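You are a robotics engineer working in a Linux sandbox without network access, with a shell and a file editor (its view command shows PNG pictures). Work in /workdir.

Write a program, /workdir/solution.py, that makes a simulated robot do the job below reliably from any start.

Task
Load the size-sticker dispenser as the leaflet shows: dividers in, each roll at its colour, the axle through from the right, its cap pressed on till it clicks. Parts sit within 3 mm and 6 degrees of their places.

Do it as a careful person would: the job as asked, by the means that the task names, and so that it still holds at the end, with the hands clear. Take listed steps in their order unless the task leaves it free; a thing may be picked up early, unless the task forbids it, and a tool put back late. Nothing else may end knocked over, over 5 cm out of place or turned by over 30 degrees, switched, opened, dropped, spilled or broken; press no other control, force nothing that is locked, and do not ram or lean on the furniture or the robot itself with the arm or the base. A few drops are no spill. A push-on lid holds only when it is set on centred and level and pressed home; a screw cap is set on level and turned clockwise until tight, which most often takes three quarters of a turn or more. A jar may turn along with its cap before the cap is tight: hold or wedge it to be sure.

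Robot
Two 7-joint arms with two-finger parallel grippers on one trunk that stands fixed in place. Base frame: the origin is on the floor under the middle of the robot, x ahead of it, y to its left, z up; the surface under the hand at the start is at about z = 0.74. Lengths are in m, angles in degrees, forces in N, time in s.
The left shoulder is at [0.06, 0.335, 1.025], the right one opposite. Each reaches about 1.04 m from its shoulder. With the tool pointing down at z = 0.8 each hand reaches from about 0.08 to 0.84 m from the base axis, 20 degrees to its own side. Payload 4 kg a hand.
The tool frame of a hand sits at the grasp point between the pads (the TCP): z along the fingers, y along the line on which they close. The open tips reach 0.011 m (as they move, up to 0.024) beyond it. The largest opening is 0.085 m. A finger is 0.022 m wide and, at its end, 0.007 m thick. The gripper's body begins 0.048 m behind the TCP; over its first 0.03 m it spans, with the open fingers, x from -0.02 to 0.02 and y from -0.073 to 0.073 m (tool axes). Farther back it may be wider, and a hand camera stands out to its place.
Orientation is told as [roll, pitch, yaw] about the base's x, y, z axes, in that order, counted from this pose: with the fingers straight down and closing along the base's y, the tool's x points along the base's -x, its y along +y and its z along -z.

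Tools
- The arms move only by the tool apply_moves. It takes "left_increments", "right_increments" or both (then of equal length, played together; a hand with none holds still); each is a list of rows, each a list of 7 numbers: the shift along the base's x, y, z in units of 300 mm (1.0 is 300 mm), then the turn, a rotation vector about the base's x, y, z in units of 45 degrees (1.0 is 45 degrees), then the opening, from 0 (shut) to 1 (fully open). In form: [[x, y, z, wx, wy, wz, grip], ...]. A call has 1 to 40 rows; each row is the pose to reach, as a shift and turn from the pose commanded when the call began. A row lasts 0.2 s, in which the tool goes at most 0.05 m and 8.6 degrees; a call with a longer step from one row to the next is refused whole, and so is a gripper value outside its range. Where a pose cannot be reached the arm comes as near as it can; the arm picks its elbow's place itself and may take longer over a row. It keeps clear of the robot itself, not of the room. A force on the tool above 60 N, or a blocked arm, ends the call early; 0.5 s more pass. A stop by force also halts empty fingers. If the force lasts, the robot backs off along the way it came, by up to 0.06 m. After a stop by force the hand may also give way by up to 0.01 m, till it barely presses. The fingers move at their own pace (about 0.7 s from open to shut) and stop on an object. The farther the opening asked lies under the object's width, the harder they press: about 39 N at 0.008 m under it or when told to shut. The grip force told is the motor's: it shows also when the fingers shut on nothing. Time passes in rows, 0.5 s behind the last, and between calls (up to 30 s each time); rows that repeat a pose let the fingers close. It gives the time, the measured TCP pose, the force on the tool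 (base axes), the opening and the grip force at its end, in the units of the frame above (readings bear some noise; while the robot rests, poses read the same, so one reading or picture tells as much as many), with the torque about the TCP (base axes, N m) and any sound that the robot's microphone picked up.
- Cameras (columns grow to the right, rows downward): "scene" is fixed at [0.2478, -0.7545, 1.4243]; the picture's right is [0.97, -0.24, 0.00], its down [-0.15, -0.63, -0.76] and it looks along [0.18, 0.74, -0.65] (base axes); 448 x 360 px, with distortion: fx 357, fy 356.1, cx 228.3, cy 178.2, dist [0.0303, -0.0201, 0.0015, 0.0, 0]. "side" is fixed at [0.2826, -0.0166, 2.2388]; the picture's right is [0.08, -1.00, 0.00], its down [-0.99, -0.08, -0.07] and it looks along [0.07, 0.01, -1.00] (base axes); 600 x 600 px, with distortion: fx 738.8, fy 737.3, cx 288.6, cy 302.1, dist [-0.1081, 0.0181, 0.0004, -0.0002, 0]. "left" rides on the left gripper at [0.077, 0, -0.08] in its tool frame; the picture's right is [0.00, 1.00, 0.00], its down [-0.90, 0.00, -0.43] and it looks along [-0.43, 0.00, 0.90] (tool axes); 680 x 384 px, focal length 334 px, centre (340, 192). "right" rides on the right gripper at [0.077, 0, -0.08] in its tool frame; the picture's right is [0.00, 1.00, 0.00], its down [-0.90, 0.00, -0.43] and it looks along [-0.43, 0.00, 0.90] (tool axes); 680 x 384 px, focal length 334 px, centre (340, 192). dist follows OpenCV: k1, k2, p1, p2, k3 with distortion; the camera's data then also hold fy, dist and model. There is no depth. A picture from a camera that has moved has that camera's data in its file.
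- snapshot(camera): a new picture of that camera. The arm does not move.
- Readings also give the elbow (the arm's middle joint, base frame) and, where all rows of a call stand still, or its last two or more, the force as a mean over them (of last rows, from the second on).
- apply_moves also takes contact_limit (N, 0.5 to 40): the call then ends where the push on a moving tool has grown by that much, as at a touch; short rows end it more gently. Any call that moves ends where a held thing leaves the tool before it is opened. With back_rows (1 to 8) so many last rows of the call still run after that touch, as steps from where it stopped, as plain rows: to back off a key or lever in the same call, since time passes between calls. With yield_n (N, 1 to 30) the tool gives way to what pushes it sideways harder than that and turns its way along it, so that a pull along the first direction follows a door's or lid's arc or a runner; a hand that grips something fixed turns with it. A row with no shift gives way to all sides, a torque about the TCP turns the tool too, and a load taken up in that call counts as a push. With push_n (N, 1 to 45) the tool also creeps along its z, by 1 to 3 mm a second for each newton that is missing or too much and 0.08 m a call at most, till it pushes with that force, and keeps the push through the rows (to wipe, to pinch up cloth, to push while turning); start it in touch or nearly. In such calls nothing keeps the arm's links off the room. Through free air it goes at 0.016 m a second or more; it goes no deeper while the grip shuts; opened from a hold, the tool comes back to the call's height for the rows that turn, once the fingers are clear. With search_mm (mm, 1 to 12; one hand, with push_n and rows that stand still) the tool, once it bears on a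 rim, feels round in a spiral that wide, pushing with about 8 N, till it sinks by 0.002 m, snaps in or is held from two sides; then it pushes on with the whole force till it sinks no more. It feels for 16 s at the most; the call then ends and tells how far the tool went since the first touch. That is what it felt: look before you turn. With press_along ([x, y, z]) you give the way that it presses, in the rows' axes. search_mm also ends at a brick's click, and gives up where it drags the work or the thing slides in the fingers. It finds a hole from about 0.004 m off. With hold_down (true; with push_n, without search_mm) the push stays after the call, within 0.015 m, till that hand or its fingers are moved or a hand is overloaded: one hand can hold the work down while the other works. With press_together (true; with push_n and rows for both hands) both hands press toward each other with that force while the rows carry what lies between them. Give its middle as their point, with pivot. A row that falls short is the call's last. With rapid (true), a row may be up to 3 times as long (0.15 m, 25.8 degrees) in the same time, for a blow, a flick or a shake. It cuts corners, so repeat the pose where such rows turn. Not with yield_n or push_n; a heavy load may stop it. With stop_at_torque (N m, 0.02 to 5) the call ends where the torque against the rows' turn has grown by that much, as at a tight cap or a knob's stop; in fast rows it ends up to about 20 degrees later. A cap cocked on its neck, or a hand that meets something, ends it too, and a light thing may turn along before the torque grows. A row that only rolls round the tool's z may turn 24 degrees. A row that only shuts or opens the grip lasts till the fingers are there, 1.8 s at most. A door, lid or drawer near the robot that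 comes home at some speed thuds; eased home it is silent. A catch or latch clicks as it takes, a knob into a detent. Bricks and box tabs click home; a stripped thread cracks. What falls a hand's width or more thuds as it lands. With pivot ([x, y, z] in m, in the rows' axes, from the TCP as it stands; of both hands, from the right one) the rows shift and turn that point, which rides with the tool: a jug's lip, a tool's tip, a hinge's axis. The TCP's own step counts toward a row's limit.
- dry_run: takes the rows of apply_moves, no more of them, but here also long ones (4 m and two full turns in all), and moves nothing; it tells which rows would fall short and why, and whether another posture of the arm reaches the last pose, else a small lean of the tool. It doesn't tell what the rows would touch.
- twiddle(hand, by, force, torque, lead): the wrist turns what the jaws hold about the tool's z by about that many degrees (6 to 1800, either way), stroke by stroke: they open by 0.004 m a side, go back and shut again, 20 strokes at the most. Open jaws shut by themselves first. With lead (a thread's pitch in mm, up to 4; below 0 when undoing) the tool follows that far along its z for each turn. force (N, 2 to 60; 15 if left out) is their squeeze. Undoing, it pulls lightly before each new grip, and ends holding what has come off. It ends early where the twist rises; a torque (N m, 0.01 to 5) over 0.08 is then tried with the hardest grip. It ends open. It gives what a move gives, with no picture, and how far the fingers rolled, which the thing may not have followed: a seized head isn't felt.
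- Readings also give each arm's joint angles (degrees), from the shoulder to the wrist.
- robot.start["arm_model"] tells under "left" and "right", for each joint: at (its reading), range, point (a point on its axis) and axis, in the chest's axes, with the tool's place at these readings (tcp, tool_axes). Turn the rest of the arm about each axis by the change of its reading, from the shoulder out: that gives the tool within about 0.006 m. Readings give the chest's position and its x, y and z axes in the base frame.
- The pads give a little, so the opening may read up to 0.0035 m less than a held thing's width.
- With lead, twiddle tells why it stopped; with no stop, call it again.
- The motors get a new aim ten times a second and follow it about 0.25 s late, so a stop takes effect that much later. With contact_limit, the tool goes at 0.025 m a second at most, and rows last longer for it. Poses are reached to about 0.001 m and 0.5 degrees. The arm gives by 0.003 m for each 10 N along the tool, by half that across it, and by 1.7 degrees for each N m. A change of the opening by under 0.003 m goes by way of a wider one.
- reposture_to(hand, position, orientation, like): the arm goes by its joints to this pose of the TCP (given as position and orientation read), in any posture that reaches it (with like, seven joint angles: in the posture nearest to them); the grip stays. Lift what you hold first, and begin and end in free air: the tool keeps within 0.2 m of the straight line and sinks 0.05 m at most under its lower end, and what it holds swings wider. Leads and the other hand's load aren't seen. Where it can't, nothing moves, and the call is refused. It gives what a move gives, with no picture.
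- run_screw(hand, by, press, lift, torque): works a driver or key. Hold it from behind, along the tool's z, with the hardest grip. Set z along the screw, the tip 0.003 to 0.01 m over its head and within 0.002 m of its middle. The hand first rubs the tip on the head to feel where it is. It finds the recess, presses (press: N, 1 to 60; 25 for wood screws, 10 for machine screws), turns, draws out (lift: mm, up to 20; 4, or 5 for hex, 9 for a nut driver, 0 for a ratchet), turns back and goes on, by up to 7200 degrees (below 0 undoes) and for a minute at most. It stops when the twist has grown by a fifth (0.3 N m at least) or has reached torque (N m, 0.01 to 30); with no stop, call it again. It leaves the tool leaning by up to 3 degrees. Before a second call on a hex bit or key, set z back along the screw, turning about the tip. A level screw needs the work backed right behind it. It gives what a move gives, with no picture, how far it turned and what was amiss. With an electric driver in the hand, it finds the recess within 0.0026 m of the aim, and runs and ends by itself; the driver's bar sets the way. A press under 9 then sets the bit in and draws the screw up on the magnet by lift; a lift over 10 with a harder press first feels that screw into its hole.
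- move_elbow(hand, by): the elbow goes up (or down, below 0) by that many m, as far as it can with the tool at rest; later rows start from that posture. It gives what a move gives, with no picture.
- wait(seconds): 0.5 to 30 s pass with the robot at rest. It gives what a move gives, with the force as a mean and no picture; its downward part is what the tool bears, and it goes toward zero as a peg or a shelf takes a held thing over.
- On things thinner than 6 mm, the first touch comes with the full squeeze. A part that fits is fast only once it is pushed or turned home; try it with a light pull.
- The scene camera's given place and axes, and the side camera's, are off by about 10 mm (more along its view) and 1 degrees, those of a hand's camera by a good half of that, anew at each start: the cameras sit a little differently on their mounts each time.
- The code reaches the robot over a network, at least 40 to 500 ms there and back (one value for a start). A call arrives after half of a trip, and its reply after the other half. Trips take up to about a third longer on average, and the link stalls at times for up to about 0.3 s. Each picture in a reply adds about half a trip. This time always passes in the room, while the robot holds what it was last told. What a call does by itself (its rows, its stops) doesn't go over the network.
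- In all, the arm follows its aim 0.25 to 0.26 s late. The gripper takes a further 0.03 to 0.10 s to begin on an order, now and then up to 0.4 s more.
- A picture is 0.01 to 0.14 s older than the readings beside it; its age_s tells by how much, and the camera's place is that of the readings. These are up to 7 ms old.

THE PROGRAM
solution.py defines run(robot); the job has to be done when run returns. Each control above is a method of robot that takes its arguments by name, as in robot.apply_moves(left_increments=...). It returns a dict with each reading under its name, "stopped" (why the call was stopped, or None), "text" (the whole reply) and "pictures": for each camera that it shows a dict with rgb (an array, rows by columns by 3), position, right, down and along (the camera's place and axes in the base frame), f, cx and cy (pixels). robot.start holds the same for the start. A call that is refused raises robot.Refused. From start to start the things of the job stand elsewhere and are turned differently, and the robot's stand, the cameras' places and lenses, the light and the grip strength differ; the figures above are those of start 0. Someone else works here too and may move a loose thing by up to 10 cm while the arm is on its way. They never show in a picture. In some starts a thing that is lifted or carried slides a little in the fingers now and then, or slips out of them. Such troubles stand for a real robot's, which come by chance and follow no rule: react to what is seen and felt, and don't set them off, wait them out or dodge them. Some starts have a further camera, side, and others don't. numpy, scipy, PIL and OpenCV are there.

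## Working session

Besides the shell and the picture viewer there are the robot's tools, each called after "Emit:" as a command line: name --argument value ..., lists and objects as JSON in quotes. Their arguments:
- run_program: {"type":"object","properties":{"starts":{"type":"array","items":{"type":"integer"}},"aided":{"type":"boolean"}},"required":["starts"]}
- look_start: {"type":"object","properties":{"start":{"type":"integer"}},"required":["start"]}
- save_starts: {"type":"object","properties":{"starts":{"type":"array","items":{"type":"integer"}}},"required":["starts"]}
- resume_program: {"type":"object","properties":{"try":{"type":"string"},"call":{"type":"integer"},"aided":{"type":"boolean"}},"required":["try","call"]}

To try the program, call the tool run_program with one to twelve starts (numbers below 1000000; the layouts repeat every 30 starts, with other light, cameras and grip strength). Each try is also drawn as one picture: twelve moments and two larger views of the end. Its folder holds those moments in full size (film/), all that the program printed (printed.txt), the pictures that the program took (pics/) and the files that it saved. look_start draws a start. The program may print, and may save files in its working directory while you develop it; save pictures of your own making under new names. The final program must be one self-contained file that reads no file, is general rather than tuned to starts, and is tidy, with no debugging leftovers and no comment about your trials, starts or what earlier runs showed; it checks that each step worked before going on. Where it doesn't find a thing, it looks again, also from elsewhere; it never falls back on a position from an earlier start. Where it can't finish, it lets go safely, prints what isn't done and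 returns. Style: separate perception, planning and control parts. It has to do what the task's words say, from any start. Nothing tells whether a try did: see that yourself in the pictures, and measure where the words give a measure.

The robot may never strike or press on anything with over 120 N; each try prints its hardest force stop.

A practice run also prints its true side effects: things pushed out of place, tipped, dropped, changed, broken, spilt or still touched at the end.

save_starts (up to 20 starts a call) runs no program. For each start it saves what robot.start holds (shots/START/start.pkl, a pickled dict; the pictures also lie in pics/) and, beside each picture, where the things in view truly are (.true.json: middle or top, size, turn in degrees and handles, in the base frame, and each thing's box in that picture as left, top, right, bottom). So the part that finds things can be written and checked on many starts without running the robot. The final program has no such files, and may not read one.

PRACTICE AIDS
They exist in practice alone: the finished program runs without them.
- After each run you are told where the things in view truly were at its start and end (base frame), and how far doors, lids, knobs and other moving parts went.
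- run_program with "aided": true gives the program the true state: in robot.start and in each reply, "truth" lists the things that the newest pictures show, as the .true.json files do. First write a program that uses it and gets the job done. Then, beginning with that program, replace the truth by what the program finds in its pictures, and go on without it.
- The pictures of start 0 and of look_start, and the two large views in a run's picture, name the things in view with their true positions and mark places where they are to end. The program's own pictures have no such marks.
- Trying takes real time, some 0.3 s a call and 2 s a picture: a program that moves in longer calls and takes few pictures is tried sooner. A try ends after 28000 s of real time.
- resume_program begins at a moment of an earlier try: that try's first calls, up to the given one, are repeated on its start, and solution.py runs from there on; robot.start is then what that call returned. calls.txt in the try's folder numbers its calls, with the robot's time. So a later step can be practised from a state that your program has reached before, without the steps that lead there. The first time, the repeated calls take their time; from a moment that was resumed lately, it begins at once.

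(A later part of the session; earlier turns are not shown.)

```bash
cd /workdir; mkdir -p dev; cat > dev/base.py <<'EOF'
import numpy as np, pickle, cv2, time
from scipy.spatial.transform import Rotation as Rot
R0=np.diag([-1.,1.,-1.])
def rpy(r=0,p=0,y=0):
    return Rot.from_euler('xyz',[r,p,y],degrees=True).as_matrix()@R0
def rv(v): return Rot.from_rotvec(np.radians(v)).as_matrix()
class Arm:
    def __init__(s,robot,side):
        s.r=robot; s.side=side; s.last=robot.start; s.sync(robot.start); s.g=min(1,robot.start[side+'_grip_width']/0.085)
    def meas(s,o=None):
        o=o or s.last
        return np.array(o[s.side+'_position']),rpy(*o[s.side+'_orientation'])
    def sync(s,o):
        s.p,s.R=s.meas(o)
    def rows(s,way,v=0.045,w=8.0):
        rows=[];p,R,g=s.p,s.R,s.g
        for wp in way:
            p1=np.array(wp[0],float) if wp[0] is not None else p
            R1=wp[1] if len(wp)>1 and wp[1] is not None else R
            g1=wp[2] if len(wp)>2 and wp[2] is not None else g
            d=Rot.from_matrix(R1@R.T).as_rotvec()
            n=max(1,int(np.ceil(max(np.linalg.norm(p1-p)/v,np.degrees(np.linalg.norm(d))/w))))
            for i in range(1,n+1):
                rows.append((p+(p1-p)*i/n,Rot.from_rotvec(d*i/n).as_matrix()@R,g1))
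            p,R,g=p1,R1,g1
        return rows
    def enc(s,rows):
        return [list(map(float,[*((p-s.p)/0.3),*(np.degrees(Rot.from_matrix(R@s.R.T).as_rotvec())/45),g])) for p,R,g in rows]
    def go(s,way,v=0.045,w=8.0,hold=0,**kw):
        rows=s.rows(way,v,w); rows+= [rows[-1]]*hold
        while rows:
            ch,rows=rows[:40],rows[40:]
            o=s.r.apply_moves(**{s.side+'_increments':s.enc(ch)},**kw)
            s.last=o; s.p,s.R,s.g=ch[-1]
            if o['stopped']:
                print('STOP',o['stopped']); s.sync(o); break
        return o
    def err(s):
        p,R=s.meas()
        return np.round((p-s.p)*1000,1),np.round(np.degrees(Rot.from_matrix(R@s.R.T).as_rotvec()),2)
CAM_T=np.array([0.077,0,-0.08])
def look_pose(target,R,dist):
    along=R@np.array([-0.43,0,0.903])
    return np.array(target)-dist*along-R@CAM_T
def save(name,o):
    pickle.dump(o,open(name+'.pkl','wb'))
EOF
cat > solution.py <<'EOF'
import sys; sys.path.insert(0,'/workdir/dev')
EOF
cat dev/base.py > solution.py; cat >> solution.py <<'EOF'
def run(robot):
    B=np.array([0.44,-0.16,0.749])
    R=Arm(robot,'right'); L=Arm(robot,'left')
    k=[0]
    def shot(A,t,Rm,d,g=1):
        p=look_pose(t,Rm,d)
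        o=A.go([(p,Rm,g)],hold=1)
        print(k[0],p.round(3),A.err(),list(o['pictures']),o['time_s'])
        if k[0]==0: print(o['text']); print({a:b for a,b in o.items() if a not in('pictures','text')})
        if A.side not in o['pictures']:
            o2=robot.snapshot(camera=A.side)
            if k[0]==0: print(o2['text'],o2.keys())
            o=dict(o); o['pictures']=o2['pictures']
        save('s%02d'%k[0],o); k[0]+=1
    D=B+[0.041,0,0.02]
    L.go([([0.42,0.35,1.08],)])
    shot(R,[0.76,-0.086,0.86],rpy(0,-25,0),0.33)
    shot(R,[0.76,-0.186,0.87],rpy(0,-25,0),0.22)
    shot(R,[0.76,0.01,0.87],rpy(0,-25,0),0.22)
    shot(R,D,rpy(0,0,0),0.2)
    shot(R,D,rpy(0,25,0),0.22)
    shot(R,D,rpy(0,-25,0),0.2)
    shot(R,D+[0,0.05,0.01],rpy(0,-20,90),0.2)
    shot(R,D+[0,0.1,0.01],rpy(0,-30,90),0.24)
    shot(R,B+[-0.06,0.2,0.04],rpy(0,-30,90),0.17)
    shot(R,B+[-0.099,0.06,0.01],rpy(0,-30,90),0.17)
    shot(R,B+[-0.099,0.06,0.01],rpy(0,0,0),0.17)
    shot(R,B+[-0.06,-0.255,0.02],rpy(0,0,0),0.2)
    shot(R,B+[-0.06,-0.34,0.02],rpy(0,-25,0),0.17)
    shot(R,B+[-0.06,-0.17,0.02],rpy(0,-25,0),0.17)
    shot(R,B+[0.1,-0.27,0.02],rpy(0,-10,0),0.18)
    shot(R,B+[0.1,-0.34,0.02],rpy(0,-25,90),0.2)
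    R.go([([0.42,-0.45,1.08],rpy())])
    shot(L,B+[-0.06,0.28,0.04],rpy(0,0,0),0.2)
    shot(L,B+[-0.06,0.36,0.04],rpy(0,-30,-90),0.18)
    shot(L,B+[-0.099,0.06,0.01],rpy(0,-10,-90),0.2)
    shot(L,D+[0,0.09,0.01],rpy(0,-20,-90),0.2)
EOF
```

```text
(no output)
```

Emit:
run_program --starts '[5]' --aided true

```text
start 5: the program ran to its end; ended at 59 s after 42 calls; force stops 0; side effects: none; picture: runs/003_start5/film.png
truly, at the start (base frame, m): red sticker roll middle [0.54, 0.11, 0.777], turned 0.0 degrees; yellow sticker roll middle [0.54, -0.5, 0.777], turned 0.0 degrees; green sticker roll middle [0.54, -0.36, 0.777], turned 0.0 degrees; blue sticker roll middle [0.54, 0.18, 0.777], turned 0.0 degrees; purple sticker roll middle [0.54, -0.43, 0.777], turned 0.0 degrees; orange sticker roll middle [0.54, 0.04, 0.777], turned 0.0 degrees; divider middle [0.38, 0.2, 0.788], turned -90.0 degrees; divider middle [0.38, 0.16, 0.788], turned -90.0 degrees; divider middle [0.38, 0.12, 0.788], turned -90.0 degrees; divider middle [0.38, 0.08, 0.788], turned -90.0 degrees; divider middle [0.38, 0.04, 0.788], turned -90.0 degrees; axle middle [0.379, -0.415, 0.767], turned -180.0 degrees; end cap middle [0.341, -0.1, 0.76], turned 0.0 degrees; sticker dispenser middle [0.481, -0.16, 0.779], turned -90.0 degrees; sticker kit board middle [0.44, -0.16, 0.755], turned -90.0 degrees; dispenser leaflet middle [0.76, -0.086, 0.873], turned -86.0 degrees
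truly, at the end (base frame, m): red sticker roll middle [0.54, 0.11, 0.777], turned 0.0 degrees; yellow sticker roll middle [0.54, -0.5, 0.777], turned 0.0 degrees; green sticker roll middle [0.54, -0.36, 0.777], turned 0.0 degrees; blue sticker roll middle [0.54, 0.18, 0.777], turned 0.0 degrees; purple sticker roll middle [0.54, -0.43, 0.777], turned 0.0 degrees; orange sticker roll middle [0.54, 0.04, 0.777], turned 0.0 degrees; divider middle [0.38, 0.2, 0.788], turned -90.0 degrees; divider middle [0.38, 0.16, 0.788], turned -90.0 degrees; divider middle [0.38, 0.12, 0.788], turned -90.0 degrees; divider middle [0.38, 0.08, 0.788], turned -90.0 degrees; divider middle [0.38, 0.04, 0.788], turned -90.0 degrees; axle middle [0.379, -0.415, 0.767], turned -180.0 degrees; end cap middle [0.341, -0.1, 0.76], turned 0.0 degrees; sticker dispenser middle [0.481, -0.16, 0.779], turned -90.0 degrees; sticker kit board middle [0.44, -0.16, 0.755], turned -90.0 degrees; dispenser leaflet middle [0.76, -0.086, 0.873], turned -86.0 degrees
79, -0.415, 0.767], 'size': [0.022, 0.022, 0.23], 'yaw': -180.0, 'tilt': 90, 'foot_top_z': [0.753, 0.78]}, {'name': 'end cap', 'centre': [0.341, -0.1, 0.76], 'size': [0.022, 0.022, 0.02], 'yaw': 0.0, 'tilt': 90, 'foot_top_z': [0.748, 0.772]}, {'name': 'dispenser leaflet', 'centre': [0.76, -0.086, 0.873], 'size': [0.42, 0.193, 0.265], 'yaw': -86.0, 'tilt': 0, 'foot_top_z': [0.74, 1.005]}, {'name': 'sticker dispenser', 'centre': [0.481, -0.16, 0.779], 'size': [0.208, 0.118, 0.06], 'yaw': -90.0, 'tilt': 0, 'foot_top_z': [0.749, 0.809]}, {'name': 'sticker kit board', 'centre': [0.44, -0.16, 0.755], 'size': [0.84, 0.34, 0.031], 'yaw': -90.0, 'tilt': 0, 'foot_top_z': [0.74, 0.771]}]}
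taken dict_keys(['stopped', 'text', 'taken', 'truth', 'pictures'])
1 [ 0.694 -0.186  0.97 ] (array([-0.5,  0.1,  0.8]), array([ 0.18,  0.1 , -0.12])) [] 5.8
2 [0.694 0.01  0.97 ] (array([-0.2, -0. , -0.1]), array([ 0.18, -0.  , -0.02])) [] 8.2
3 [ 0.472 -0.16   0.87 ] (array([-1.2, -1.5, -0.6]), array([-0.1, -0.1, -0. ])) [] 10.8
4 [ 0.515 -0.16   0.884] (array([ 0.1, -0.4, -0.1]), array([-0.18,  0.  ,  0.08])) [] 12.9
5 [ 0.43  -0.16   0.856] (array([ 0.2, -0.7, -0.4]), array([-0.09,  0.1 , -0.04])) [] 15.9
6 [ 0.481 -0.153  0.87 ] (array([-5.5, -1.3, -1.7]), array([ 0.58, -0.33, -9.6 ])) [] 20.7
7 [ 0.481 -0.151  0.884] (array([ -6.5,  -3.3, -13. ]), array([-8.37,  0.82, -9.94])) [] 22.2
8 [0.38  0.007 0.855] (array([ -6.2,  -5.3, -13.2]), array([-8.47,  0.83, -9.94])) [] 24.4
9 [ 0.341 -0.133  0.825] (array([ -5. ,  -4. , -14.5]), array([ -8.37,   0.83, -10.04])) [] 26.5
10 [ 0.345 -0.1    0.833] (array([ -7.2,  -3.6, -14.4]), array([-4.34,  8.38, -8.83])) [] 30.2
11 [ 0.371 -0.415  0.87 ] (array([ -7.9,  -4.6, -13.8]), array([-4.25,  8.37, -8.74])) [] 33.1
12 [ 0.352 -0.5    0.837] (array([ -6.8,  -5.1, -13.4]), array([-0.27,  8.36, -9.54])) [] 35.2
13 [ 0.352 -0.33   0.837] (array([ -7.1, -90.8, -10.8]), array([-0.23,  8.86, -9.53])) [] 37.9
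14 [ 0.525 -0.43   0.85 ] (array([ -7.1, -87.6, -11.8]), array([-2.51,  8.73, -9.3 ])) [] 40.2
15 [ 0.54  -0.551  0.856] (array([-17.1, -11.3, -14.8]), array([-16.44,  11.43, -66.55])) [] 42.7
16 [0.371 0.12  0.89 ] (array([ 0.8,  0.7, -0.2]), array([ 0.1,  0.1, -0. ])) [] 48.5
17 [0.38  0.242 0.86 ] (array([-1.9, -5.4,  2.3]), array([1.17, 0.83, 4.06])) [] 53.0
18 [ 0.341 -0.074  0.857] (array([-2.4, -6.4,  2.5]), array([ 1.21, -0.25,  4.05])) [] 56.0
19 [ 0.481 -0.027  0.87 ] (array([-2.7, -5.9,  0. ]), array([0.99, 0.23, 4.13])) [] 58.1
```

```bash
cd /workdir/runs/003_start5; ls . pics film; head -c 3500 printed.txt; echo; cat calls.txt | head -50
```

```text
.:
calls.txt
film
film.png
pics
printed.txt
s00.pkl
s01.pkl
s02.pkl
s03.pkl
s04.pkl
s05.pkl
s06.pkl
s07.pkl
s08.pkl
s09.pkl
s10.pkl
s11.pkl
s12.pkl
s13.pkl
s14.pkl
s15.pkl
s16.pkl
s17.pkl
s18.pkl
s19.pkl
solution.py

film:
00_0s.png
01_6s.png
02_11s.png
03_16s.png
04_21s.png
05_26s.png
06_33s.png
07_40s.png
08_46s.png
09_53s.png
10_58s.png
11_59s.png

pics:
000_left.json
000_left.png
000_right.json
000_right.png
000_scene.json
000_scene.png
000_side.json
000_side.png
003_right.json
003_right.png
006_right.json
006_right.png
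008_right.json
008_right.png
011_right.json
011_right.png
013_right.json
013_right.png
016_right.json
016_right.png
018_right.json
018_right.png
021_right.json
021_right.png
023_right.json
023_right.png
026_right.json
026_right.png
028_right.json
028_right.png
031_right.json
031_right.png
033_right.json
033_right.png
035_right.json
035_right.png
038_right.json
038_right.png
040_right.json
040_right.png
044_left.json
044_left.png
047_left.json
047_left.png
049_left.json
049_left.png
052_left.json
052_left.png
0 [ 0.609 -0.086  1.03 ] (array([ 1.1, -1.9,  0.7]), array([ 0.18,  0.1 , -0.02])) [] 3.8
time_s: 3.8
left_position: [0.4207, 0.3508, 1.0805]
left_orientation: [0.0, 0.0, 0.1]
left_ft_force: [-0.2, 0.8, 0.2]
left_torque: [0.01, -0.01, 0.0]
left_grip_width: 0.0854
left_gripper_force: 0.0
left_joint angles: [-39.8, 10.6, -43.7, 91.5, 7.4, 80.9, 175.3]
left_elbow: [0.1132, 0.3808, 1.4359]
right_position: [0.6102, -0.0879, 1.0308]
right_orientation: [0.2, -24.9, -0.1]
right_ft_force: [-0.1, 0.6, -0.2]
right_torque: [0.01, 0.01, 0.03]
right_grip_width: 0.0851
right_gripper_force: 0.1
right_joint angles: [20.6, 26.8, -14.4, 80.7, 24.2, 53.9, 136.5]
right_elbow: [0.2388, -0.2691, 1.3995]
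right joints allow a turn about the tool's z of: [360.0, -50.0]
chest position: [0.0001, -0.0, 1.0248]
chest axes: [[1.0, 0.0, 0.0], [0.0, 1.0, 0.0], [0.0, 0.0, 1.0]]
{'stopped': None, 'time_s': 3.8, 'left_position': [0.4207, 0.3508, 1.0805], 'left_orientation': [0.0, 0.0, 0.1], 'left_ft_force': [-0.2, 0.8, 0.2], 'left_torque': [0.01, -0.01, 0.0], 'left_grip_width': 0.0854, 'left_gripper_force': 0.0, 'left_joint angles': [-39.8, 10.6, -43.7, 91.5, 7.4, 80.9, 175.3], 'left_elbow': [0.1132, 0.3808, 1.4359], 'right_position': [0.6102, -0.0879, 1.0308], 'right_orientation': [0.2, -24.9, -0.1], 'right_ft_force': [-0.1, 0.6, -0.2], 'right_torque': [0.01, 0.01, 0.03], 'right_grip_width': 0.0851, 'right_gripper_force': 0.1, 'right_joint angles': [20.6, 26.8, -14.4, 80.7, 24.2, 53.9, 136.5], 'right_elbow': [0.2388, -0.2691, 1.3995], "right joints allow a turn about the tool's z of": [360.0, -50.0], 'chest position': [0.0001, -0.0, 1.0248], 'chest axes': [[1.0, 0.0, 0.0], [0.0, 1.0, 0.0], [0.0, 0.0, 1.0]], 'truth': [{'name': 'red sticker roll', 'centre': [0.54, 0.11, 0.777], 'size': [0.056, 0.056, 0.025], 'yaw': 0.0, 'tilt': 90, 'foot_top_z': [0.749, 0.805]}, {'name': 'yellow sticker roll', 'centre': [0.54, -0.5, 0.777], 'size': [0.056, 0.056, 0.025], 'yaw': 0.0, 'tilt': 90, 'foot_top_z': [0.749, 0.805]}, {'name': 'green sticker roll', 'centre': [0.54, -0.36, 0.777], 'size': [0.056, 0.056, 0.025], 'yaw': 0.0, 'tilt': 90, 'foot_top_z': [0.749, 0.805]}, {'name': 'blue sticker roll', 'centre': [0.54, 0.18, 0.777], 'size': [0.056, 0.056, 0.025], 'yaw': 0.0, 'tilt': 90, 'foot_top_z': [0.749, 0.805]}, {'name': 'purple sticker roll', 'centre': [0.54, -0.43, 0.777], 'size': [0.056, 0.056, 0.025], 'yaw': 0.0, 'tilt': 90, 'foot_top_z': [0.749, 0.805]}, {'name': 'orange sticker roll', 'centre':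 [0.54, 0.04, 0.777], 'size': [0.056, 0.056, 0.025], 'yaw': 0.0, 'tilt': 90, 'foot_top_z': [0.749, 0.805]}, {'name': 'divider', 'centre': [0.38, 0.2, 0.788], 'size': [0.004, 0.076, 0.078], 'yaw': -90.0, 'tilt': 0, 'foot_top_z': [0.749, 0.827]}, {'name': 'divider', 'centre': [0.38, 0.16, 0.788], 'size': [0.004, 0.076, 0.078], 'yaw': -90.0, 'tilt': 0, 'foot_top_z': [0.749, 0.827]}, {'name': 'divider', 'centre': [0.38, 0.12, 0.788], 'size': [0.004, 0.076, 0.078], 'yaw': -90.0, 'tilt': 0, 'foot_top_z': [0.749, 0.827]}, {'name': 'divider', 'centre': [0.38, 0.08, 0.788], 'size': [0.004, 0.076, 0.078], 'yaw': -90.0, 'tilt': 0, 'foot_top_z': [0.749, 0.827]}, {'name': 'divider', 'centre': [0.38, 0.04, 0.788], 'size': [0.004, 0.076, 0.078], 'yaw': -90.0, 'tilt': 0, 'foot_top_z': [0.749, 0.827]}, {'name': 'axle', 'centre': [0.379, -0.415, 0.767], 'size': [0.022, 0.022, 0.23], 'yaw': -180.0, 'tilt': 90, 'foot_top_z': [0.753, 0.78]}, {'name': 'end cap', 'centre': [0.341, -0.1, 0.76], 'size': [0.022, 0.02
1 2.0 s apply_moves
2 3.8 s apply_moves
3 4.0 s snapshot
4 5.8 s apply_moves
5 6.0 s snapshot
6 8.2 s apply_moves
7 8.4 s snapshot
8 10.8 s apply_moves
9 11.1 s snapshot
10 12.9 s apply_moves
11 13.2 s snapshot
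12 15.9 s apply_moves
13 16.2 s snapshot
14 20.7 s apply_moves
15 21.1 s snapshot
16 22.2 s apply_moves
17 22.4 s snapshot
18 24.4 s apply_moves
19 24.7 s snapshot
20 26.5 s apply_moves
21 26.7 s snapshot
22 30.2 s apply_moves
23 30.5 s snapshot
24 33.1 s apply_moves
25 33.3 s snapshot
26 35.2 s apply_moves
27 35.4 s snapshot
28 37.9 s apply_moves
29 38.1 s snapshot
30 40.2 s apply_moves
31 40.4 s snapshot
32 42.7 s apply_moves
33 42.9 s snapshot
34 46.2 s apply_moves
35 48.5 s apply_moves
36 48.7 s snapshot
37 53.0 s apply_moves
38 53.2 s snapshot
39 56.0 s apply_moves
40 56.2 s snapshot
41 58.1 s apply_moves
42 58.3 s snapshot
```

View /workdir/runs/003_start5/film.png

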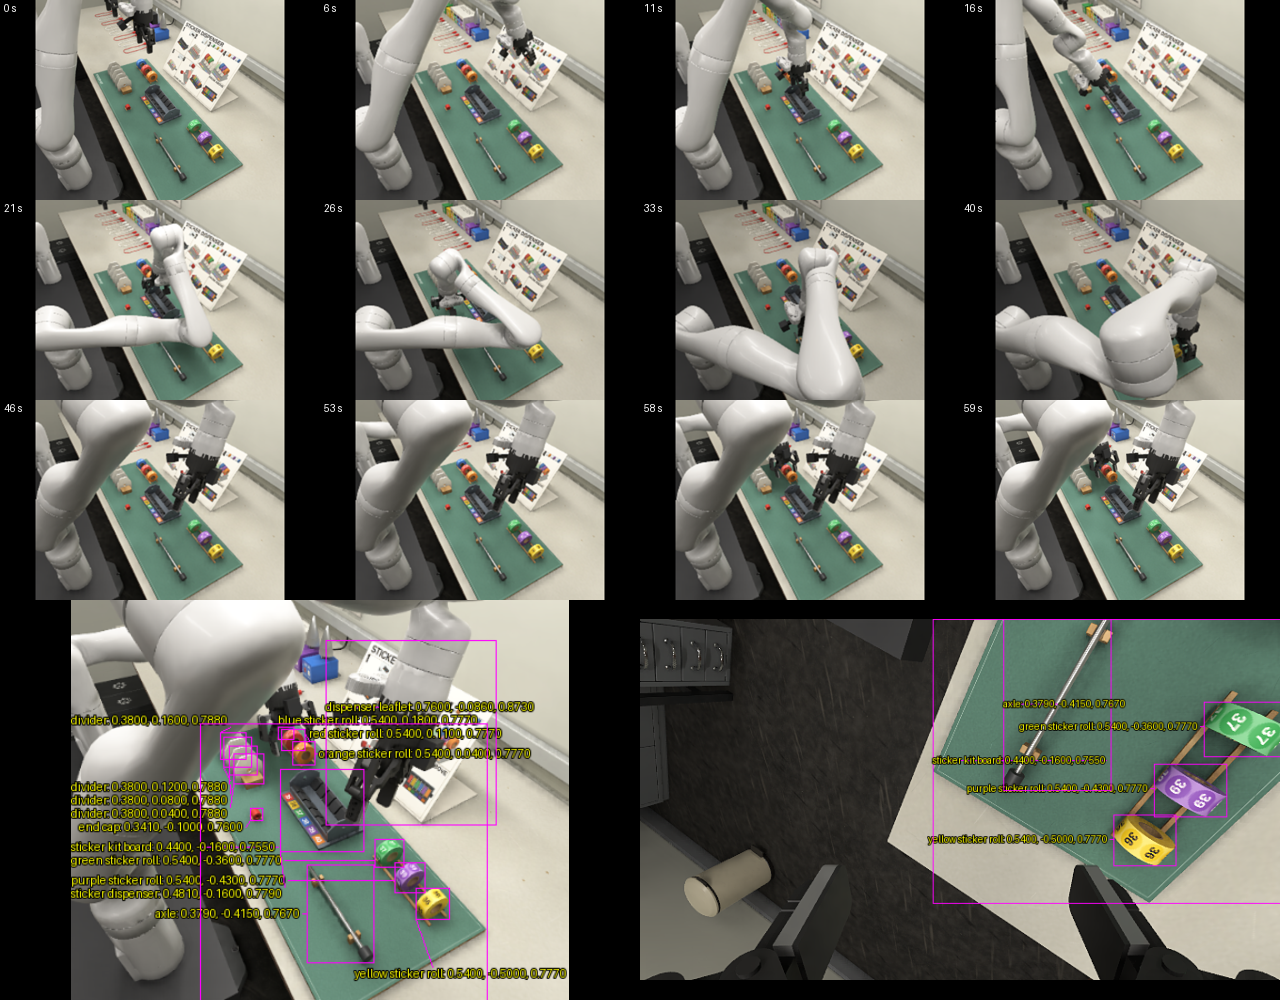

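```bash
cd /workdir; cat > dev/view.py <<'EOF'
import pickle,cv2,numpy as np,sys
def img(f):
    if f.endswith('.png'): return cv2.imread(f)
    o=pickle.load(open(f,'rb')); p=list(o['pictures'].values())[0]; return np.ascontiguousarray(p['rgb'][...,::-1])
def mont(fs,out,cols=2,sc=1.0,rot=False,gamma=1.0):
    ims=[]
    for f in fs:
        im=img(f) if isinstance(f,str) else f
        if rot: im=np.ascontiguousarray(im[::-1,::-1])
        if gamma!=1: im=(255*(im/255.)**gamma).astype(np.uint8)
        if sc!=1: im=cv2.resize(im,None,fx=sc,fy=sc,interpolation=cv2.INTER_CUBIC)
        if isinstance(f,str): cv2.putText(im,f.split('/')[-1],(5,20),0,0.6,(0,255,255),1)
        ims.append(im)
    while len(ims)%cols: ims.append(ims[0]*0)
    cv2.imwrite(out,np.vstack([np.hstack(ims[i:i+cols]) for i in range(0,len(ims),cols)]))
EOF
python3 -c "
import sys; sys.path.insert(0,'dev')
from view import *
d='runs/003_start5/'
mont([d+'s%02d.pkl'%i for i in (0,1,2)],'tmp/a.png',1,1.6,True)
mont([d+'s%02d.pkl'%i for i in (3,4,5,6,7,8)],'tmp/b.png',2,1.4,False,0.7)
mont([d+'s%02d.pkl'%i for i in (9,10,11,12,16,17,18,19)],'tmp/c.png',2,1.3,False,0.8)
"
```

```text
(no output)
```

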